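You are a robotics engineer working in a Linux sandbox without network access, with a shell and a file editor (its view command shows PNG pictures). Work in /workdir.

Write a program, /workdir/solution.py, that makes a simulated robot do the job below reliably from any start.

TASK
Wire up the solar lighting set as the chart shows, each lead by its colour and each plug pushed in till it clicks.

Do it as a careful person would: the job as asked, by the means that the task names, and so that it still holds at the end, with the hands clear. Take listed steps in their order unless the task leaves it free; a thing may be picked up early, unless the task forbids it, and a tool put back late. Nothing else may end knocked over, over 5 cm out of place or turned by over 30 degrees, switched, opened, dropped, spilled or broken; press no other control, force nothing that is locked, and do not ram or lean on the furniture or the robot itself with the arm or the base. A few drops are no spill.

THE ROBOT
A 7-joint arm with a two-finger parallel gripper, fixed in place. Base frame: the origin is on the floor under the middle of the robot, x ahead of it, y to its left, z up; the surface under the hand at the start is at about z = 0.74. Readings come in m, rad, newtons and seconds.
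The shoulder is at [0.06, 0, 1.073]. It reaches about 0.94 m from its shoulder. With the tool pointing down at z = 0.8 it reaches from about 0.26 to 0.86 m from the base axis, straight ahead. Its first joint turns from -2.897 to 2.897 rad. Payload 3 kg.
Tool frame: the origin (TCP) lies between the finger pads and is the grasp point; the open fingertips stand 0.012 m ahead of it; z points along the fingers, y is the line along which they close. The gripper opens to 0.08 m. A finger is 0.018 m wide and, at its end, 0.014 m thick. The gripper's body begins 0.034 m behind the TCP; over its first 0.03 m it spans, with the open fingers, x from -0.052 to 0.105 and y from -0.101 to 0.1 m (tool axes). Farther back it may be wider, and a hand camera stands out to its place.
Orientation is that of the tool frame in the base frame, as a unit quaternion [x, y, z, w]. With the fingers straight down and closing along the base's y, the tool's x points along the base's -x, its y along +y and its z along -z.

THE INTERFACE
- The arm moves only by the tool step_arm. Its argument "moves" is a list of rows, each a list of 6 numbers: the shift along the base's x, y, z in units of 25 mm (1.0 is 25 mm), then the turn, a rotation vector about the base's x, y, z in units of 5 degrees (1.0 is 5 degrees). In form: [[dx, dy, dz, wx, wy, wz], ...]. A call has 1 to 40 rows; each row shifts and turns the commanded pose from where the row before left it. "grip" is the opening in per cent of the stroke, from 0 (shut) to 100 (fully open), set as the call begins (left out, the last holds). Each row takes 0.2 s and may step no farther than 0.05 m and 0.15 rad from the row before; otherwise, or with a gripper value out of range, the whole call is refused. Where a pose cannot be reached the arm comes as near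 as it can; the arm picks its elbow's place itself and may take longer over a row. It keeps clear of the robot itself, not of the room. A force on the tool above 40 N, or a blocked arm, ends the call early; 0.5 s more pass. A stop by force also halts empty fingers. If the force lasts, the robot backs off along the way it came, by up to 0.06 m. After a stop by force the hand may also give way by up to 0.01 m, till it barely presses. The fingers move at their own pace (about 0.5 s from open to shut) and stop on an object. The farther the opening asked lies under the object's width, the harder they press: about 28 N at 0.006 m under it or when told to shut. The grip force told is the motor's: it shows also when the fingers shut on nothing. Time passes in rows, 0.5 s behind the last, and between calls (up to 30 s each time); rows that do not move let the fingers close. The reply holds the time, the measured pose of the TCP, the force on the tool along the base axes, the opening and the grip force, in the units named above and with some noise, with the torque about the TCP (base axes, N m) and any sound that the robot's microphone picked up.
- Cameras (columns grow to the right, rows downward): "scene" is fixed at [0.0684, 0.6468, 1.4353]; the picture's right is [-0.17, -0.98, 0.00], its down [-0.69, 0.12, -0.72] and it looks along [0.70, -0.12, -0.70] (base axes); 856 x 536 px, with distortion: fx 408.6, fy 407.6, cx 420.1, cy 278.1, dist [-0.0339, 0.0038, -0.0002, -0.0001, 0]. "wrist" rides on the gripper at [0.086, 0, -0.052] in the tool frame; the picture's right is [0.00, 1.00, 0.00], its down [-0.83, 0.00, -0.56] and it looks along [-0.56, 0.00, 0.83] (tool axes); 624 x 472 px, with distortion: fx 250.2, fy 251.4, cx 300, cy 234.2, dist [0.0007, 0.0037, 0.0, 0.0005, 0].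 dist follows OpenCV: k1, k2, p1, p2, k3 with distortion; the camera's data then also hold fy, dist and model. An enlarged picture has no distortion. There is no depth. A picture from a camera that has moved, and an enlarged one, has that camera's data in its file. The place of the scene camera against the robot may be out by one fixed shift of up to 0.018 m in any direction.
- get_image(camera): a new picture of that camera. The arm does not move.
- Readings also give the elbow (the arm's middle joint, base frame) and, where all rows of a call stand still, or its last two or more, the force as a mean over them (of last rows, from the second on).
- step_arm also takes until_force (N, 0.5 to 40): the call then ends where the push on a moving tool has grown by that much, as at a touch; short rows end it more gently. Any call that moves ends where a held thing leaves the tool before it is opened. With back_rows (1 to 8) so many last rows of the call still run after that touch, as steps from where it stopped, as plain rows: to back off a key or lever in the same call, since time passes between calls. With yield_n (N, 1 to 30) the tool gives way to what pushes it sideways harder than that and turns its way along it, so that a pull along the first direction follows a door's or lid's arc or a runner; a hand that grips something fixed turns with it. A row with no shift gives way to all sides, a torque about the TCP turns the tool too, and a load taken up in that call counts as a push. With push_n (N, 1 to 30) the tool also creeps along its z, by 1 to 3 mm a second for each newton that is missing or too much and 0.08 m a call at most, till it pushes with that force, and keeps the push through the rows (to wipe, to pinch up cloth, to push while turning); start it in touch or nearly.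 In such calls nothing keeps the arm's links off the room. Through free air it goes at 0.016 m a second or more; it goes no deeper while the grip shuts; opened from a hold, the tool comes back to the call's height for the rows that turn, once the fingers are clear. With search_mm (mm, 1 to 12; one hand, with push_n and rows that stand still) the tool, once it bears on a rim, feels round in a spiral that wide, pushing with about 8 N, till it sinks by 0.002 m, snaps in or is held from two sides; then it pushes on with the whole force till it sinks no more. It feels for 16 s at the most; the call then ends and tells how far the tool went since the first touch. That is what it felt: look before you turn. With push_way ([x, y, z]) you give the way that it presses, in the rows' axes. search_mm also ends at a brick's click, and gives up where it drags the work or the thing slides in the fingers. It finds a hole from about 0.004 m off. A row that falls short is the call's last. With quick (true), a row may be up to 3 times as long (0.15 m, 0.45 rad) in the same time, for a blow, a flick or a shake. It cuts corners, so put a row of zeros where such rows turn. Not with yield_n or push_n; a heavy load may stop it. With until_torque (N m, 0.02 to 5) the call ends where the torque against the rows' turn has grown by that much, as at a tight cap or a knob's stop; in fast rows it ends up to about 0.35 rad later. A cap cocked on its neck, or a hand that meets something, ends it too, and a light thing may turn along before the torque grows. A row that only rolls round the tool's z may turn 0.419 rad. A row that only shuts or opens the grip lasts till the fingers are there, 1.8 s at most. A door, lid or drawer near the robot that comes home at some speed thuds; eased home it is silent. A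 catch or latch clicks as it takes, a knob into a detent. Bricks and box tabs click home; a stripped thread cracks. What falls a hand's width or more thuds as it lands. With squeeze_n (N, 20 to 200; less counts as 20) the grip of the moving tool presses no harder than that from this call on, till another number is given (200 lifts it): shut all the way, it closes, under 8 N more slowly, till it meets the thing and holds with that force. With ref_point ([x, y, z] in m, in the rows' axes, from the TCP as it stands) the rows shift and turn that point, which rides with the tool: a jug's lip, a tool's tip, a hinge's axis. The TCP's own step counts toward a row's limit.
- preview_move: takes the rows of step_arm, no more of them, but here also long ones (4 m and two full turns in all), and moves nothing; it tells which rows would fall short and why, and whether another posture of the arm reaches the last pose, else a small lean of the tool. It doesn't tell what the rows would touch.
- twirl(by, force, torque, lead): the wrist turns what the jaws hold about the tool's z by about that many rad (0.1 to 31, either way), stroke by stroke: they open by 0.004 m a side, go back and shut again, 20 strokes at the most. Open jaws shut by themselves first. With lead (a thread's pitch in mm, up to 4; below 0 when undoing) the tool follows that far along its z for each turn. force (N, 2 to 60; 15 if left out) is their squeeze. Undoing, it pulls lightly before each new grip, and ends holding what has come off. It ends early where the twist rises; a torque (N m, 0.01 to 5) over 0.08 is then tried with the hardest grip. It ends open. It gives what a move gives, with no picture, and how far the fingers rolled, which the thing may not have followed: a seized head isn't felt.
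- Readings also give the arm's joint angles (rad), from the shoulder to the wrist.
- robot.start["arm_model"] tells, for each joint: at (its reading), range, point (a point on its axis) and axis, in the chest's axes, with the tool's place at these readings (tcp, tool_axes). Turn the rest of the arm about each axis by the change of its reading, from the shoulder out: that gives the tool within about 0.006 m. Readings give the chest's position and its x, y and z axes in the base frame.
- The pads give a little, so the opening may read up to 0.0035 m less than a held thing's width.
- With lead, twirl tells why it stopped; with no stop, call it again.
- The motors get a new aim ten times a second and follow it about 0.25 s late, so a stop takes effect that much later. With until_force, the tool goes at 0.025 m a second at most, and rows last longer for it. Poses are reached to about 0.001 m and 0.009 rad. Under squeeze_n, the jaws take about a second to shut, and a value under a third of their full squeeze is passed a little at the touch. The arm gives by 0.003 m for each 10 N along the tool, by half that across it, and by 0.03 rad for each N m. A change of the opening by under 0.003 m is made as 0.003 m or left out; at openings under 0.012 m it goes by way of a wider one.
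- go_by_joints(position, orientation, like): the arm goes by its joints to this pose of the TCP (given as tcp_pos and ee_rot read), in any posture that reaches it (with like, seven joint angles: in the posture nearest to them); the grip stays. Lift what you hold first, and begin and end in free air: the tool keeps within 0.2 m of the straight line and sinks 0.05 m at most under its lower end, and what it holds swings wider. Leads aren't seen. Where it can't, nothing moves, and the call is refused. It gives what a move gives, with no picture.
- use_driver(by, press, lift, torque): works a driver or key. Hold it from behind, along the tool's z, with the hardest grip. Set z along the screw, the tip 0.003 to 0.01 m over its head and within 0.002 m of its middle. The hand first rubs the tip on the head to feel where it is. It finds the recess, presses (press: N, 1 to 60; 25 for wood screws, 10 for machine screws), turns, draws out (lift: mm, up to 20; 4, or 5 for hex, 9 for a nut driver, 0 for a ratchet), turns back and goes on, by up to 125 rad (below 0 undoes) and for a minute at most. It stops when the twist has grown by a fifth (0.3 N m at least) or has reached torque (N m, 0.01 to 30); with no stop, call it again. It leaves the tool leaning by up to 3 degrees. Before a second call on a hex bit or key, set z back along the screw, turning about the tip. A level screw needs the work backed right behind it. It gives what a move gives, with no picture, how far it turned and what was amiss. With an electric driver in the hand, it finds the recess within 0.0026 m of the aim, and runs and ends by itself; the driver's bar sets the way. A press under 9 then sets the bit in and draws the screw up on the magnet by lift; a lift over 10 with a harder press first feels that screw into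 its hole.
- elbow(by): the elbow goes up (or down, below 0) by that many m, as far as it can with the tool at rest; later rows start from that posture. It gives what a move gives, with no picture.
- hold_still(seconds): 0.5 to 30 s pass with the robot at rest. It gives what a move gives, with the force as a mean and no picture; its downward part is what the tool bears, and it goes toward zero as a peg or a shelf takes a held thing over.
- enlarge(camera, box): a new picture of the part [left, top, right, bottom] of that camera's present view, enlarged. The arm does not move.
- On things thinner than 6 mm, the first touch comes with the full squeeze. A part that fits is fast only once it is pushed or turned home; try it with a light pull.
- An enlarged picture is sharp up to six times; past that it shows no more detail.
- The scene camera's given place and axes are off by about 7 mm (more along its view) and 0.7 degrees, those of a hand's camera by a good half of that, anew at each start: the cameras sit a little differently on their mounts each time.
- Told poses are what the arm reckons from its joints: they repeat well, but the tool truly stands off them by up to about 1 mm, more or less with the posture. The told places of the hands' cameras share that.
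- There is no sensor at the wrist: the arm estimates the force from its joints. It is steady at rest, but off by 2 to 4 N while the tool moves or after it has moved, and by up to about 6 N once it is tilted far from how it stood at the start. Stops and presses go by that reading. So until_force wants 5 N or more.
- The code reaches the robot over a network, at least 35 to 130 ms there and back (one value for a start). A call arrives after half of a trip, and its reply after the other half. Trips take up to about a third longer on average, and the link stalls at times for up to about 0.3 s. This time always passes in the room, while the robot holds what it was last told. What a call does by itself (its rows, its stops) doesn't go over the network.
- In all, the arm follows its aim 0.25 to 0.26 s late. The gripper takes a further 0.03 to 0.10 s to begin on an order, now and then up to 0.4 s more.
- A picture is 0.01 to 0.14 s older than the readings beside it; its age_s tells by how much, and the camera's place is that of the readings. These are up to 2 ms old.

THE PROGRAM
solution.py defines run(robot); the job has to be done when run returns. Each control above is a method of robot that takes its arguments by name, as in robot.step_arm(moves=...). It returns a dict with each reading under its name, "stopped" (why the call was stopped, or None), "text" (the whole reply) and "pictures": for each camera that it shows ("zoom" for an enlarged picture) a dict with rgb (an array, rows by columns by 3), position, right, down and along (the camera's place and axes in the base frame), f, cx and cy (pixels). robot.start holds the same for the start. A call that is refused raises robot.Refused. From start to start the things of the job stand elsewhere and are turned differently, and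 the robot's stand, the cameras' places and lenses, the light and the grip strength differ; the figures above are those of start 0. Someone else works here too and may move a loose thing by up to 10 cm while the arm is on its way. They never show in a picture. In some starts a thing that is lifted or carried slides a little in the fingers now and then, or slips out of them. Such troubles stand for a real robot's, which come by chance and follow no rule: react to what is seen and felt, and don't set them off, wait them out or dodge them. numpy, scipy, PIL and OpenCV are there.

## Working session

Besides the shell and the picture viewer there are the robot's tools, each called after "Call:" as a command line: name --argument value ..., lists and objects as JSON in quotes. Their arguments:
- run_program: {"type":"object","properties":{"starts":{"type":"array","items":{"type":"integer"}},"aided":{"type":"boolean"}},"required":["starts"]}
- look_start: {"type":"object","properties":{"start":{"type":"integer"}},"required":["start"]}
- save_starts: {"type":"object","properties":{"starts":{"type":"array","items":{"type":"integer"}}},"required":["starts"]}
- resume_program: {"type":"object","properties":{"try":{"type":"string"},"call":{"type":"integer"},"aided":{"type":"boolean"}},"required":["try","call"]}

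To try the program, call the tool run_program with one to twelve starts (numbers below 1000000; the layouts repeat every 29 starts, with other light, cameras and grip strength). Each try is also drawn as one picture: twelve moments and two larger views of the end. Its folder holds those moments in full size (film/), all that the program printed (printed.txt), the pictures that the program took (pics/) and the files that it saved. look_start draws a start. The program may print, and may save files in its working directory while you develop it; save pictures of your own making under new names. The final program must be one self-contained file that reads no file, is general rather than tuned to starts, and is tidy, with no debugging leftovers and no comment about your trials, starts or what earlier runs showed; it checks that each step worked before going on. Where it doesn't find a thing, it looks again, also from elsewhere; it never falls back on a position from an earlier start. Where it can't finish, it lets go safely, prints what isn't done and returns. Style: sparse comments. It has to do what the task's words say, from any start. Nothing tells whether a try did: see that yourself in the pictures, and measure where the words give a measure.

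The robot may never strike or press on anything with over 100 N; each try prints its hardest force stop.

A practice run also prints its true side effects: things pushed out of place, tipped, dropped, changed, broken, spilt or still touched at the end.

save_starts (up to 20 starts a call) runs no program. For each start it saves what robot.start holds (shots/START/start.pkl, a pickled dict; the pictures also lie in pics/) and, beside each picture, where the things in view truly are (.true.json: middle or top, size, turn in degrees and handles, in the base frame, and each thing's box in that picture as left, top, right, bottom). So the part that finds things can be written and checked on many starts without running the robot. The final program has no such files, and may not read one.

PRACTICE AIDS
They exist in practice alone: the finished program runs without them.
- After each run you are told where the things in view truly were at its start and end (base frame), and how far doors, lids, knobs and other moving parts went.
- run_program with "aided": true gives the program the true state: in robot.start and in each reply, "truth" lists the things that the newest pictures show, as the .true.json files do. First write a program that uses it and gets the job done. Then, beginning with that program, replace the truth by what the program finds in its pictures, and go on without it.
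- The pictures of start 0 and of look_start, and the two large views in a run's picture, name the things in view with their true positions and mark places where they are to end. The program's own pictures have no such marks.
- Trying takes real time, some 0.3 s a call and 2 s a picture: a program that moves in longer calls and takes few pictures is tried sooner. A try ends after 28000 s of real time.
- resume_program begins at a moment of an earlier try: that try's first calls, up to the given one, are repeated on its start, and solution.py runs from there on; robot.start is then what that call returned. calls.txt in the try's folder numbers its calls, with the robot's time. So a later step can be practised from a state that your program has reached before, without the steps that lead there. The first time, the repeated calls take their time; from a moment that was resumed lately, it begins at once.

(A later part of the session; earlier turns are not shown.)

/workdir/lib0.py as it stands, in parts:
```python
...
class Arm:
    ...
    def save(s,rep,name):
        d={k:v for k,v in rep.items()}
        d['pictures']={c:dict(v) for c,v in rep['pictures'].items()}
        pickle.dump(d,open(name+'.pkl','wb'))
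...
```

View /workdir/runs/033_start215/film.png

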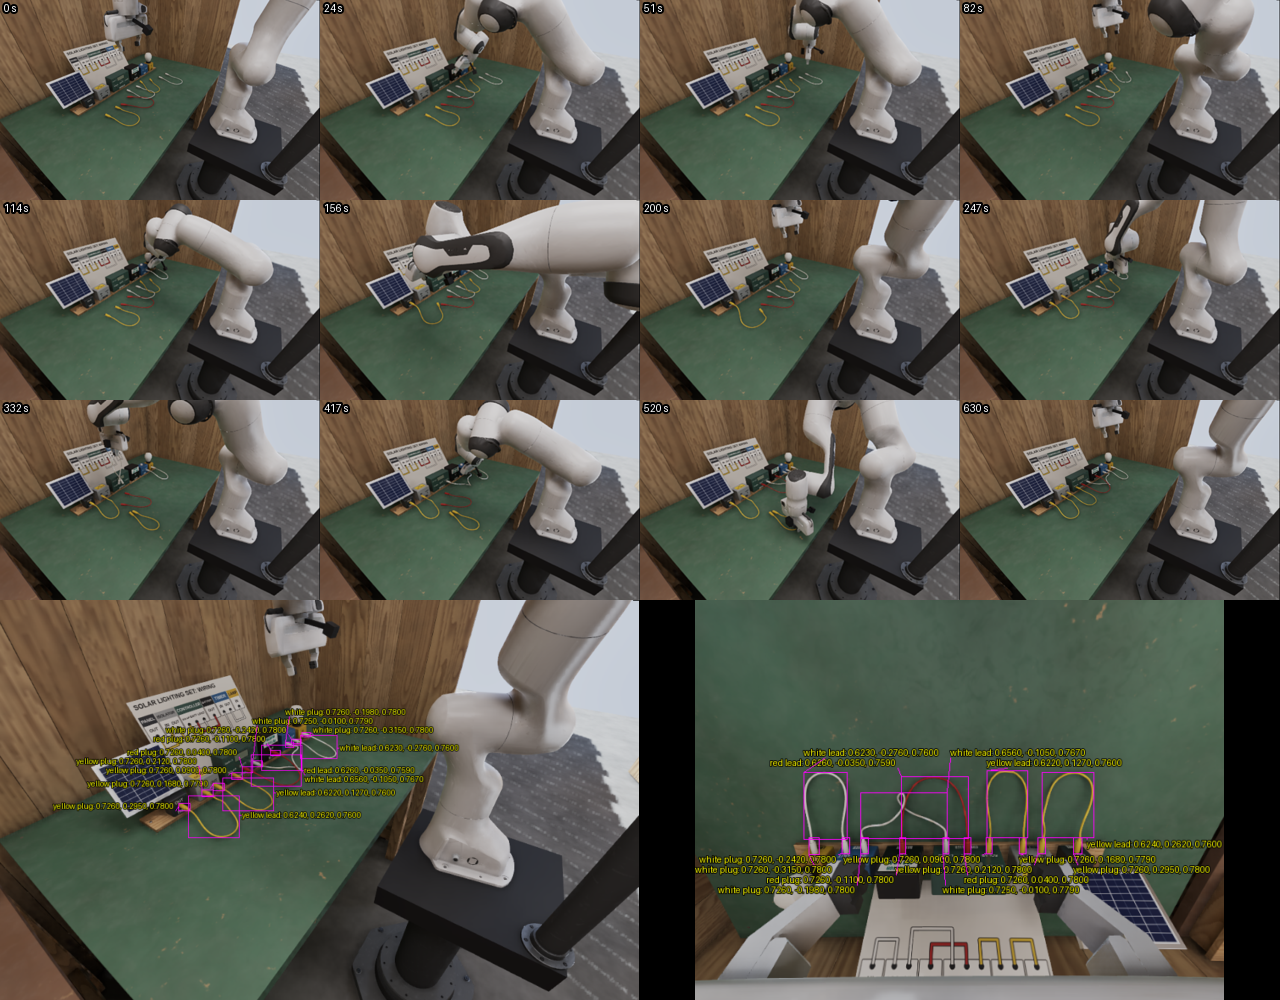

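Call:
run_program --starts '[227,228,229,230,231,5012,17345,88001,123457,400009,777777,999983]' --aided false

```text
start 227: the program ran to its end; ended at 548 s after 322 calls; force stops 0; side effects: none; picture: runs/034_start227/film.png
truly, at the start (base frame, m): yellow lead middle [0.463, -0.194, 0.743]; yellow plug middle [0.568, -0.154, 0.746], turned -90.0 degrees; yellow plug middle [0.568, -0.234, 0.746], turned -90.0 degrees; yellow lead middle [0.42, 0.197, 0.743]; yellow plug middle [0.526, 0.236, 0.746], turned -91.0 degrees; yellow plug middle [0.525, 0.156, 0.746], turned -91.0 degrees; red lead middle [0.525, 0.037, 0.743]; red plug middle [0.618, 0.101, 0.746], turned -76.0 degrees; red plug middle [0.636, 0.023, 0.746], turned -80.0 degrees; white lead middle [0.465, -0.315, 0.743]; white plug middle [0.575, -0.291, 0.746], turned -98.0 degrees; white plug middle [0.564, -0.37, 0.746], turned -98.0 degrees; white lead middle [0.532, 0.01, 0.744]; white plug middle [0.638, 0.06, 0.746], turned -80.0 degrees; white plug middle [0.635, -0.016, 0.746], turned -84.0 degrees
truly, at the end (base frame, m): yellow lead middle [0.573, 0.065, 0.76]; yellow plug middle [0.676, 0.118, 0.78], turned -90.0 degrees; yellow plug middle [0.676, 0.04, 0.78], turned -90.0 degrees; yellow lead middle [0.573, 0.207, 0.759]; yellow plug middle [0.676, 0.245, 0.78], turned -90.0 degrees; yellow plug middle [0.676, 0.162, 0.779], turned -90.0 degrees; red lead middle [0.577, -0.082, 0.759]; red plug middle [0.676, -0.01, 0.78], turned -91.0 degrees; red plug middle [0.676, -0.16, 0.78], turned -90.0 degrees; white lead middle [0.573, -0.326, 0.76]; white plug middle [0.676, -0.292, 0.78], turned -90.0 degrees; white plug middle [0.676, -0.365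, 0.78], turned -90.0 degrees; white lead middle [0.584, -0.145, 0.759]; white plug middle [0.676, -0.06, 0.78], turned -90.0 degrees; white plug middle [0.676, -0.248, 0.78], turned -90.0 degrees
All five leads are wired as the chart shows.

start 228: the program ran to its end; ended at 480 s after 277 calls; force stops 0; side effects: none; picture: runs/034_start228/film.png
truly, at the start (base frame, m): yellow lead middle [0.497, 0.249, 0.744]; yellow plug middle [0.554, 0.346, 0.747], turned -51.0 degrees; yellow plug middle [0.603, 0.284, 0.746], turned -51.0 degrees; yellow lead middle [0.209, 0.512, 0.743]; yellow plug middle [0.27, 0.606, 0.746], turned -54.0 degrees; yellow plug middle [0.317, 0.542, 0.746], turned -54.0 degrees; red lead middle [0.395, 0.35, 0.743]; red plug middle [0.419, 0.46, 0.746], turned -33.0 degrees; red plug middle [0.486, 0.417, 0.746], turned -33.0 degrees; white lead middle [0.639, 0.196, 0.743]; white plug middle [0.706, 0.286, 0.746], turned -57.0 degrees; white plug middle [0.75, 0.219, 0.746], turned -57.0 degrees; white lead middle [0.531, 0.357, 0.743]; white plug middle [0.55, 0.468, 0.746], turned -30.0 degrees; white plug middle [0.619, 0.427, 0.746], turned -30.0 degrees
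truly, at the end (base frame, m): yellow lead middle [0.422, 0.528, 0.759]; yellow plug middle [0.465, 0.632, 0.779], turned -46.0 degrees; yellow plug middle [0.52, 0.577, 0.78], turned -45.0 degrees; yellow lead middle [0.33, 0.622, 0.76]; yellow plug middle [0.375, 0.722, 0.78], turned -45.0 degrees; yellow plug middle [0.434, 0.663, 0.78], turned -45.0 degrees; red lead middle [0.539, 0.417, 0.759]; red plug middle [0.556, 0.541, 0.78], turned -46.0 degrees; red plug middle [0.662, 0.435, 0.78], turned -45.0 degrees; white lead middle [0.706, 0.246, 0.76]; white plug middle [0.755, 0.342, 0.78], turned -45.0 degrees; white plug middle [0.806, 0.29, 0.78], turned -45.0 degrees; white lead middle [0.588, 0.374, 0.758]; white plug middle [0.591, 0.506, 0.78], turned -45.0 degrees; white plug middle [0.724, 0.373, 0.78], turned -45.0 degrees
All five leads are wired as the chart shows.

start 229: the program ran to its end; ended at 606 s after 325 calls; force stops 0; side effects: none; picture: runs/034_start229/film.png
truly, at the start (base frame, m): yellow lead middle [0.592, 0.192, 0.745]; yellow plug middle [0.643, 0.29, 0.75], turned -50.0 degrees; yellow plug middle [0.706, 0.224, 0.746], turned -57.0 degrees; yellow lead middle [0.369, 0.453, 0.743]; yellow plug middle [0.359, 0.567, 0.746], turned -14.0 degrees; yellow plug middle [0.427, 0.543, 0.747], turned -10.0 degrees; red lead middle [0.437, 0.451, 0.744]; red plug middle [0.503, 0.541, 0.746], turned -55.0 degrees; red plug middle [0.547, 0.476, 0.746], turned -60.0 degrees; white lead middle [0.732, 0.104, 0.743]; white plug middle [0.797, 0.196, 0.746], turned -56.0 degrees; white plug middle [0.841, 0.13, 0.746], turned -56.0 degrees; white lead middle [0.579, 0.266, 0.743]; white plug middle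 [0.59, 0.378, 0.746], turned -26.0 degrees; white plug middle [0.661, 0.343, 0.746], turned -27.0 degrees
truly, at the end (base frame, m): yellow lead middle [0.488, 0.462, 0.759]; yellow plug middle [0.536, 0.561, 0.779], turned -45.0 degrees; yellow plug middle [0.591, 0.506, 0.78], turned -45.0 degrees; yellow lead middle [0.403, 0.548, 0.761]; yellow plug middle [0.505, 0.592, 0.78], turned 135.0 degrees; yellow plug middle [0.446, 0.651, 0.78], turned 134.0 degrees; red lead middle [0.608, 0.347, 0.76]; red plug middle [0.626, 0.471, 0.78], turned -45.0 degrees; red plug middle [0.732, 0.365, 0.78], turned -45.0 degrees; white lead middle [0.777, 0.175, 0.76]; white plug middle [0.826, 0.271, 0.78], turned -45.0 degrees; white plug middle [0.877, 0.22, 0.78], turned -45.0 degrees; white lead middle [0.659, 0.302, 0.759]; white plug middle [0.662, 0.435, 0.78], turned -45.0 degrees; white plug middle [0.795, 0.302, 0.78], turned -45.0 degrees
All five leads are wired as the chart shows.

start 230: the program ran to its end; ended at 566 s after 329 calls; force stops 0; side effects: none; picture: runs/034_start230/film.png
truly, at the start (base frame, m): yellow lead middle [0.505, -0.356, 0.744]; yellow plug middle [0.605, -0.29, 0.746], turned -70.0 degrees; yellow plug middle [0.609, -0.371, 0.747], turned -77.0 degrees; yellow lead middle [0.465, 0.03, 0.743]; yellow plug middle [0.558, 0.094, 0.746], turned -76.0 degrees; yellow plug middle [0.577, 0.017, 0.746], turned -76.0 degrees; red lead middle [0.569, -0.173, 0.743]; red plug middle [0.668, -0.112, 0.746], turned -79.0 degrees; red plug middle [0.676, -0.191, 0.746], turned -79.0 degrees; white lead middle [0.573, -0.422, 0.743]; white plug middle [0.686, -0.426, 0.746], turned -113.0 degrees;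 white plug middle [0.655, -0.499, 0.746], turned -112.0 degrees; white lead middle [0.584, -0.177, 0.745]; white plug middle [0.695, -0.154, 0.746], turned -99.0 degrees; white plug middle [0.682, -0.231, 0.746], turned -98.0 degrees
truly, at the end (base frame, m): yellow lead middle [0.622, -0.069, 0.76]; yellow plug middle [0.726, -0.032, 0.78], turned -90.0 degrees; yellow plug middle [0.726, -0.11, 0.78], turned -90.0 degrees; yellow lead middle [0.623, 0.052, 0.76]; yellow plug middle [0.726, 0.095, 0.78], turned -90.0 degrees; yellow plug middle [0.726, 0.012, 0.78], turned -90.0 degrees; red lead middle [0.626, -0.236, 0.758]; red plug middle [0.726, -0.16, 0.78], turned -90.0 degrees; red plug middle [0.726, -0.31, 0.78], turned -90.0 degrees; white lead middle [0.623, -0.481, 0.76]; white plug middle [0.726, -0.442, 0.78], turned -90.0 degrees; white plug middle [0.726, -0.515, 0.78], turned -90.0 degrees; white lead middle [0.632, -0.311, 0.762]; white plug middle [0.726, -0.21, 0.78], turned -90.0 degrees; white plug middle [0.726, -0.398, 0.78], turned -90.0 degrees
All five leads are wired as the chart shows.

start 231: the program ran to its end; ended at 524 s after 297 calls; force stops 0; side effects: none; picture: runs/034_start231/film.png
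truly, at the start (base frame, m): yellow lead middle [0.473, -0.239, 0.743]; yellow plug middle [0.585, -0.237, 0.746], turned -110.0 degrees; yellow plug middle [0.558, -0.312, 0.746], turned -110.0 degrees; yellow lead middle [0.502, 0.183, 0.743]; yellow plug middle [0.611, 0.156, 0.746], turned -125.0 degrees; yellow plug middle [0.565, 0.09, 0.746], turned -125.0 degrees; red lead middle [0.492, 0.011, 0.743]; red plug middle [0.604, 0.027, 0.746], turned -103.0 degrees; red plug middle [0.586, -0.051, 0.746], turned -103.0 degrees; white lead middle [0.525, -0.388, 0.743]; white plug middle [0.638, -0.386, 0.746], turned -110.0 degrees; white plug middle [0.611, -0.461, 0.746], turned -110.0 degrees; white lead middle [0.475, -0.094, 0.743]; white plug middle [0.587, -0.104, 0.746], turned -116.0 degrees; white plug middle [0.552, -0.176, 0.746], turned -116.0 degrees
truly, at the end (base frame, m): yellow lead middle [0.572, -0.018, 0.76]; yellow plug middle [0.676, 0.018, 0.78], turned -90.0 degrees; yellow plug middle [0.676, -0.06, 0.78], turned -90.0 degrees; yellow lead middle [0.573, 0.106, 0.759]; yellow plug middle [0.676, 0.145, 0.78], turned -90.0 degrees; yellow plug middle [0.676, 0.062, 0.78], turned -89.0 degrees; red lead middle [0.575, -0.183, 0.759]; red plug middle [0.676, -0.11, 0.78], turned -90.0 degrees; red plug middle [0.676, -0.26, 0.779], turned -90.0 degrees; white lead middle [0.573, -0.426, 0.759]; white plug middle [0.676, -0.392, 0.78], turned -90.0 degrees; white plug middle [0.676, -0.465, 0.779], turned -89.0 degrees; white lead middle [0.58, -0.256, 0.759]; white plug middle [0.676, -0.16, 0.78], turned -90.0 degrees; white plug middle [0.676, -0.348, 0.78], turned -90.0 degrees
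All five leads are wired as the chart shows.

start 5012: the program ran to its end; ended at 546 s after 321 calls; force stops 0; side effects: none; picture: runs/034_start5012/film.png
truly, at the start (base frame, m): yellow lead middle [0.463, -0.194, 0.743]; yellow plug middle [0.568, -0.154, 0.746], turned -90.0 degrees; yellow plug middle [0.568, -0.234, 0.746], turned -90.0 degrees; yellow lead middle [0.42, 0.197, 0.743]; yellow plug middle [0.526, 0.236, 0.746], turned -91.0 degrees; yellow plug middle [0.525, 0.156, 0.746], turned -91.0 degrees; red lead middle [0.525, 0.037, 0.743]; red plug middle [0.618, 0.101, 0.746], turned -76.0 degrees; red plug middle [0.636, 0.023, 0.746], turned -80.0 degrees; white lead middle [0.465, -0.315, 0.743]; white plug middle [0.575, -0.291, 0.746], turned -98.0 degrees; white plug middle [0.564, -0.37, 0.746], turned -98.0 degrees; white lead middle [0.532, 0.01, 0.744]; white plug middle [0.638, 0.06, 0.746], turned -80.0 degrees; white plug middle [0.635, -0.016, 0.746], turned -84.0 degrees
truly, at the end (base frame, m): yellow lead middle [0.572, 0.074, 0.76]; yellow plug middle [0.676, 0.118, 0.78], turned -89.0 degrees; yellow plug middle [0.676, 0.04, 0.78], turned -90.0 degrees; yellow lead middle [0.573, 0.205, 0.759]; yellow plug middle [0.676, 0.245, 0.78], turned -90.0 degrees; yellow plug middle [0.676, 0.162, 0.779], turned -90.0 degrees; red lead middle [0.577, -0.084, 0.759]; red plug middle [0.676, -0.01, 0.78], turned -90.0 degrees; red plug middle [0.676, -0.16, 0.78], turned -90.0 degrees; white lead middle [0.573, -0.327, 0.76]; white plug middle [0.676, -0.292, 0.78], turned -90.0 degrees; white plug middle [0.676, -0.365, 0.78], turned -89.0 degrees; white lead middle [0.583, -0.146, 0.758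]; white plug middle [0.676, -0.06, 0.78], turned -90.0 degrees; white plug middle [0.675, -0.248, 0.779], turned -90.0 degrees
All five leads are wired as the chart shows.

start 17345: the program ran to its end; ended at 605 s after 337 calls; force stops 0; side effects: none; picture: runs/034_start17345/film.png
truly, at the start (base frame, m): yellow lead middle [0.486, -0.099, 0.744]; yellow plug middle [0.597, -0.115, 0.747], turned -114.0 degrees; yellow plug middle [0.562, -0.18, 0.746], turned -117.0 degrees; yellow lead middle [0.445, 0.085, 0.743]; yellow plug middle [0.545, 0.136, 0.746], turned -84.0 degrees; yellow plug middle [0.556, 0.055, 0.747], turned -86.0 degrees; red lead middle [0.567, 0.065, 0.743]; red plug middle [0.665, 0.12, 0.746], turned -81.0 degrees; red plug middle [0.678, 0.041, 0.746], turned -81.0 degrees; white lead middle [0.507, -0.327, 0.743]; white plug middle [0.619, -0.337, 0.746], turned -116.0 degrees; white plug middle [0.584, -0.409, 0.746], turned -116.0 degrees; white lead middle [0.575, -0.104, 0.743]; white plug middle [0.664, -0.041, 0.746], turned -82.0 degrees; white plug middle [0.689, -0.118, 0.746], turned -75.0 degrees
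truly, at the end (base frame, m): yellow lead middle [0.625, 0.154, 0.759]; yellow plug middle [0.726, 0.195, 0.78], turned -91.0 degrees; yellow plug middle [0.726, 0.112, 0.78], turned -90.0 degrees; yellow lead middle [0.625, 0.043, 0.759]; yellow plug middle [0.726, 0.068, 0.78], turned -90.0 degrees; yellow plug middle [0.726, -0.01, 0.78], turned -90.0 degrees; red lead middle [0.626, -0.137, 0.759]; red plug middle [0.726, -0.06, 0.78], turned -90.0 degrees; red plug middle [0.726, -0.21, 0.78], turned -90.0 degrees; white lead middle [0.623, -0.376, 0.76]; white plug middle [0.726, -0.342, 0.78], turned -90.0 degrees; white plug middle [0.726, -0.415, 0.78], turned -89.0 degrees; white lead middle [0.631, -0.203, 0.758]; white plug middle [0.726, -0.11, 0.78], turned -90.0 degrees; white plug middle [0.726, -0.298, 0.78], turned -90.0 degrees
All five leads are wired as the chart shows.

start 88001: the program ran to its end; ended at 619 s after 341 calls; force stops 0; side effects: none; picture: runs/034_start88001/film.png
truly, at the start (base frame, m): yellow lead middle [0.464, -0.044, 0.743]; yellow plug middle [0.577, -0.051, 0.746], turned -114.0 degrees; yellow plug middle [0.544, -0.124, 0.746], turned -114.0 degrees; yellow lead middle [0.508, 0.28, 0.743]; yellow plug middle [0.62, 0.292, 0.746], turned -105.0 degrees; yellow plug middle [0.6, 0.214, 0.746], turned -105.0 degrees; red lead middle [0.578, 0.091, 0.743]; red plug middle [0.662, 0.165, 0.746], turned -70.0 degrees; red plug middle [0.69, 0.09, 0.746], turned -70.0 degrees; white lead middle [0.531, -0.318, 0.743]; white plug middle [0.63, -0.264, 0.746], turned -82.0 degrees; white plug middle [0.64, -0.343, 0.746], turned -82.0 degrees; white lead middle [0.547, -0.062, 0.744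]; white plug middle [0.646, -0.026, 0.746], turned -85.0 degrees; white plug middle [0.653, -0.105, 0.746], turned -85.0 degrees
truly, at the end (base frame, m): yellow lead middle [0.622, 0.08, 0.761]; yellow plug middle [0.726, 0.118, 0.779], turned -90.0 degrees; yellow plug middle [0.726, 0.04, 0.78], turned -90.0 degrees; yellow lead middle [0.623, 0.202, 0.76]; yellow plug middle [0.726, 0.245, 0.78], turned -90.0 degrees; yellow plug middle [0.726, 0.162, 0.78], turned -90.0 degrees; red lead middle [0.63, -0.084, 0.776]; red plug middle [0.726, -0.01, 0.78], turned -89.0 degrees; red plug middle [0.726, -0.16, 0.78], turned -90.0 degrees; white lead middle [0.623, -0.331, 0.76]; white plug middle [0.726, -0.292, 0.78], turned -90.0 degrees; white plug middle [0.726, -0.365, 0.78], turned -90.0 degrees; white lead middle [0.63, -0.152, 0.759]; white plug middle [0.726, -0.06, 0.78], turned -90.0 degrees; white plug middle [0.726, -0.248, 0.779], turned -90.0 degrees
All five leads are wired as the chart shows.

start 123457: the program ran to its end; ended at 570 s after 328 calls; force stops 0; side effects: none; picture: runs/034_start123457/film.png
truly, at the start (base frame, m): yellow lead middle [0.573, 0.315, 0.743]; yellow plug middle [0.62, 0.417, 0.746], turned -46.0 degrees; yellow plug middle [0.676, 0.36, 0.746], turned -46.0 degrees; yellow lead middle [0.233, 0.647, 0.743]; yellow plug middle [0.286, 0.746, 0.746], turned -49.0 degrees; yellow plug middle [0.338, 0.686, 0.746], turned -49.0 degrees; red lead middle [0.299, 0.566, 0.743]; red plug middle [0.381, 0.643, 0.746], turned -67.0 degrees; red plug middle [0.411, 0.57, 0.746], turned -67.0 degrees; white lead middle [0.699, 0.137, 0.743]; white plug middle [0.708, 0.249, 0.746],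 turned -25.0 degrees; white plug middle [0.78, 0.215, 0.746], turned -25.0 degrees; white lead middle [0.449, 0.354, 0.743]; white plug middle [0.474, 0.464, 0.746], turned -33.0 degrees; white plug middle [0.541, 0.42, 0.746], turned -33.0 degrees
truly, at the end (base frame, m): yellow lead middle [0.42, 0.531, 0.758]; yellow plug middle [0.465, 0.632, 0.78], turned -45.0 degrees; yellow plug middle [0.52, 0.577, 0.779], turned -45.0 degrees; yellow lead middle [0.333, 0.618, 0.759]; yellow plug middle [0.375, 0.722, 0.78], turned -45.0 degrees; yellow plug middle [0.434, 0.663, 0.779], turned -45.0 degrees; red lead middle [0.539, 0.416, 0.758]; red plug middle [0.556, 0.541, 0.78], turned -45.0 degrees; red plug middle [0.662, 0.435, 0.779], turned -45.0 degrees; white lead middle [0.71, 0.241, 0.76]; white plug middle [0.755, 0.342, 0.78], turned -45.0 degrees; white plug middle [0.807, 0.29, 0.78], turned -45.0 degrees; white lead middle [0.591, 0.371, 0.758]; white plug middle [0.591, 0.506, 0.78], turned -45.0 degrees; white plug middle [0.724, 0.373, 0.78], turned -45.0 degrees
All five leads are wired as the chart shows.

start 400009: the program ran to its end; ended at 695 s after 367 calls; force stops 0; side effects: none; picture: runs/034_start400009/film.png
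truly, at the start (base frame, m): yellow lead middle [0.574, -0.086, 0.744]; yellow plug middle [0.686, -0.105, 0.746], turned -115.0 degrees; yellow plug middle [0.645, -0.17, 0.746], turned -120.0 degrees; yellow lead middle [0.501, 0.246, 0.743]; yellow plug middle [0.603, 0.294, 0.746], turned -86.0 degrees; yellow plug middle [0.609, 0.214, 0.746], turned -86.0 degrees; red lead middle [0.518, 0.088, 0.744]; red plug middle [0.601, 0.174, 0.746], turned -65.0 degrees; red plug middle [0.625, 0.092, 0.747], turned -60.0 degrees; white lead middle [0.494, -0.272, 0.743]; white plug middle [0.604, -0.248, 0.746], turned -99.0 degrees; white plug middle [0.592, -0.327, 0.746], turned -99.0 degrees; white lead middle [0.566, 0.005, 0.745]; white plug middle [0.681, 0.04, 0.746], turned -92.0 degrees; white plug middle [0.661, -0.037, 0.746], turned -88.0 degrees
truly, at the end (base frame, m): yellow lead middle [0.622, 0.126, 0.76]; yellow plug middle [0.726, 0.168, 0.78], turned -90.0 degrees; yellow plug middle [0.726, 0.09, 0.78], turned -90.0 degrees; yellow lead middle [0.624, 0.266, 0.76]; yellow plug middle [0.726, 0.295, 0.78], turned -90.0 degrees; yellow plug middle [0.726, 0.212, 0.78], turned -90.0 degrees; red lead middle [0.625, -0.036, 0.76]; red plug middle [0.726, 0.04, 0.78], turned -90.0 degrees; red plug middle [0.726, -0.11, 0.78], turned -90.0 degrees; white lead middle [0.623, -0.276, 0.76]; white plug middle [0.726, -0.242, 0.78], turned -90.0 degrees; white plug middle [0.726, -0.315, 0.78], turned -90.0 degrees; white lead middle [0.633, -0.099, 0.762]; white plug middle [0.726, -0.198, 0.78], turned 90.0 degrees; white plug middle [0.726, -0.01, 0.78], turned 90.0 degrees
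All five leads are wired as the chart shows.

start 777777: the program ran to its end; ended at 656 s after 364 calls; force stops 0; side effects: none; picture: runs/034_start777777/film.png
truly, at the start (base frame, m): yellow lead middle [0.592, 0.192, 0.745]; yellow plug middle [0.643, 0.29, 0.75], turned -50.0 degrees; yellow plug middle [0.706, 0.224, 0.746], turned -57.0 degrees; yellow lead middle [0.369, 0.453, 0.743]; yellow plug middle [0.359, 0.567, 0.746], turned -14.0 degrees; yellow plug middle [0.427, 0.543, 0.747], turned -10.0 degrees; red lead middle [0.437, 0.451, 0.744]; red plug middle [0.503, 0.541, 0.746], turned -55.0 degrees; red plug middle [0.547, 0.476, 0.746], turned -60.0 degrees; white lead middle [0.732, 0.104, 0.743]; white plug middle [0.797, 0.196, 0.746], turned -56.0 degrees; white plug middle [0.841, 0.13, 0.746], turned -56.0 degrees; white lead middle [0.579, 0.266, 0.743]; white plug middle [0.59, 0.378, 0.746], turned -26.0 degrees; white plug middle [0.661, 0.343, 0.746], turned -27.0 degrees
truly, at the end (base frame, m): yellow lead middle [0.488, 0.463, 0.76]; yellow plug middle [0.536, 0.561, 0.779], turned -45.0 degrees; yellow plug middle [0.591, 0.506, 0.78], turned -45.0 degrees; yellow lead middle [0.4, 0.557, 0.754]; yellow plug middle [0.446, 0.651, 0.78], turned -45.0 degrees; yellow plug middle [0.505, 0.592, 0.78], turned -45.0 degrees; red lead middle [0.607, 0.349, 0.758]; red plug middle [0.626, 0.471, 0.78], turned -45.0 degrees; red plug middle [0.732, 0.365, 0.78], turned -45.0 degrees; white lead middle [0.777, 0.174, 0.759]; white plug middle [0.826, 0.271, 0.779], turned -45.0 degrees; white plug middle [0.877, 0.22, 0.78], turned -45.0 degrees; white lead middle [0.66, 0.302, 0.758]; white plug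 middle [0.662, 0.435, 0.78], turned -45.0 degrees; white plug middle [0.795, 0.302, 0.78], turned -45.0 degrees
All five leads are wired as the chart shows.

start 999983: the program ran to its end; ended at 700 s after 413 calls; force stops 0; side effects: none; picture: runs/034_start999983/film.png
truly, at the start (base frame, m): yellow lead middle [0.476, 0.257, 0.743]; yellow plug middle [0.516, 0.363, 0.746], turned -41.0 degrees; yellow plug middle [0.574, 0.311, 0.747], turned -41.0 degrees; yellow lead middle [0.228, 0.535, 0.743]; yellow plug middle [0.303, 0.618, 0.746], turned -63.0 degrees; yellow plug middle [0.339, 0.547, 0.746], turned -63.0 degrees; red lead middle [0.42, 0.446, 0.743]; red plug middle [0.443, 0.556, 0.746], turned -32.0 degrees; red plug middle [0.51, 0.514, 0.746], turned -32.0 degrees; white lead middle [0.673, 0.187, 0.743]; white plug middle [0.741, 0.276, 0.746], turned -58.0 degrees; white plug middle [0.783, 0.208, 0.746], turned -58.0 degrees; white lead middle [0.604, 0.29, 0.743]; white plug middle [0.625, 0.401, 0.746], turned -32.0 degrees; white plug middle [0.693, 0.359, 0.746], turned -32.0 degrees
truly, at the end (base frame, m): yellow lead middle [0.472, 0.493, 0.765]; yellow plug middle [0.501, 0.597, 0.78], turned -45.0 degrees; yellow plug middle [0.556, 0.541, 0.779], turned -43.0 degrees; yellow lead middle [0.366, 0.586, 0.76]; yellow plug middle [0.411, 0.686, 0.78], turned -45.0 degrees; yellow plug middle [0.469, 0.628, 0.78], turned -45.0 degrees; red lead middle [0.572, 0.385, 0.757]; red plug middle [0.591, 0.506, 0.779], turned -45.0 degrees; red plug middle [0.697, 0.4, 0.78], turned -45.0 degrees; white lead middle [0.742, 0.209, 0.76]; white plug middle [0.79, 0.306, 0.78], turned -45.0 degrees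; white plug middle [0.842, 0.255, 0.779], turned -44.0 degrees; white lead middle [0.624, 0.337, 0.758]; white plug middle [0.626, 0.471, 0.78], turned -45.0 degrees; white plug middle [0.759, 0.338, 0.779], turned -45.0 degrees
All five leads are wired as the chart shows.
```

```bash
cd /workdir && python3 - <<'EOF'
from PIL import Image, ImageDraw
import glob
S=[227,228,229,230,231,5012,17345,88001,123457,400009,777777,999983]
M=Image.new('RGB',(3*530,4*290))
for i,s in enumerate(S):
    im=Image.open(f'runs/034_start{s}/film.png').convert('RGB').crop((695,710,1225,1000))
    ImageDraw.Draw(im).text((4,4),str(s),fill='white'); M.paste(im,(i%3*530,i//3*290))
M.save('tmp/ends.png')
EOF
md5sum solution.py runs/03[234]_start*/solution.py | awk '{print $1}' | sort | uniq -c; grep -n "#" solution.py; grep -n "print(" solution.py
```

```text
     37 e643058b7a6d82bde11d79b77fc37e7b
16:# The hand camera in the tool frame; its axes are right, down, along.
23:# The set's parts (m).
640:                    # A cable that stands up or is kinked traces badly, yet its plugs still belong together.
746:# The grasp leans so that the hand clears the devices ahead and its camera clears the table behind.
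753:# Low and high corners, in the tool frame, of the fingers, the palm, the box ahead of it and the camera.
759:# A way to move a cable: the grasp, then the poses that lift it, carry it and set it down.
1017:            # Leaning over the lead at the end keeps its bend from standing up.
1077:            # The end stays on the side to which the cable curves, or it would fold.
1290:        # A guarded move also ends at a joint's limit, where a plain one shifts the elbow and goes on.
1476:        print(f"Not done, as {reason}: {job.unfinished()}.")
1478:        print("All five leads are wired as the chart shows.")
```

View /workdir/tmp/ends.png

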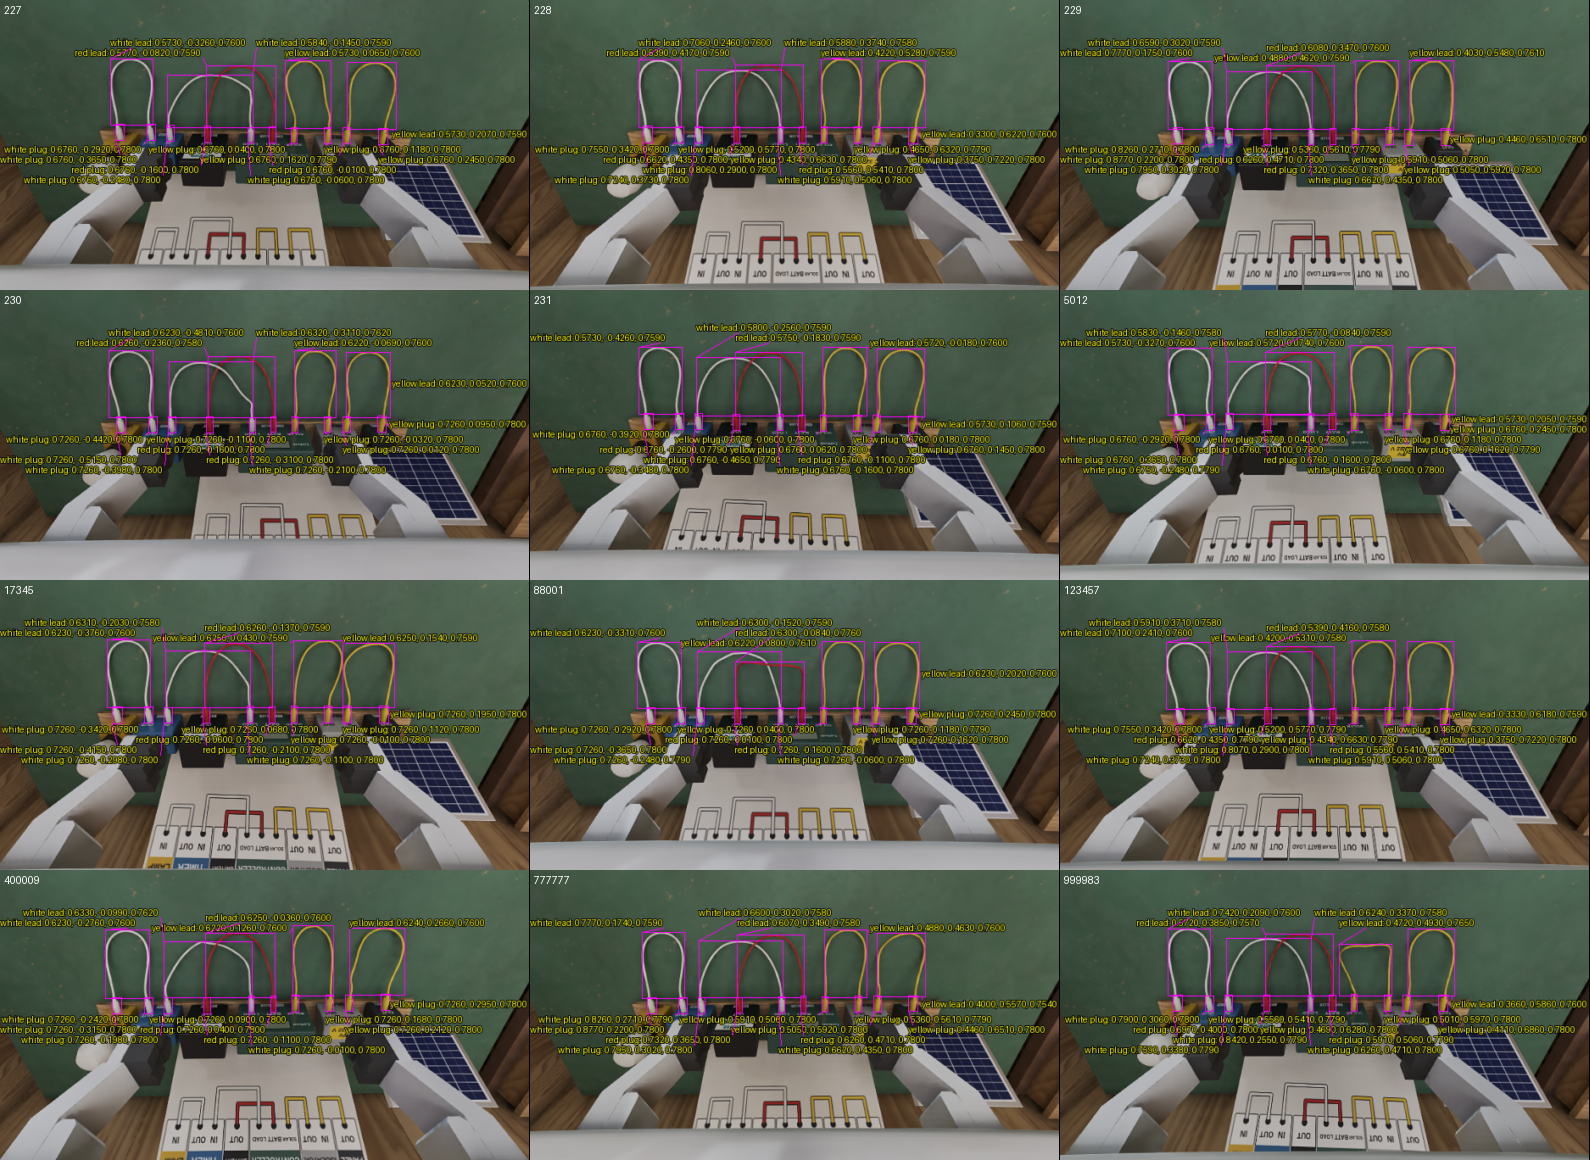

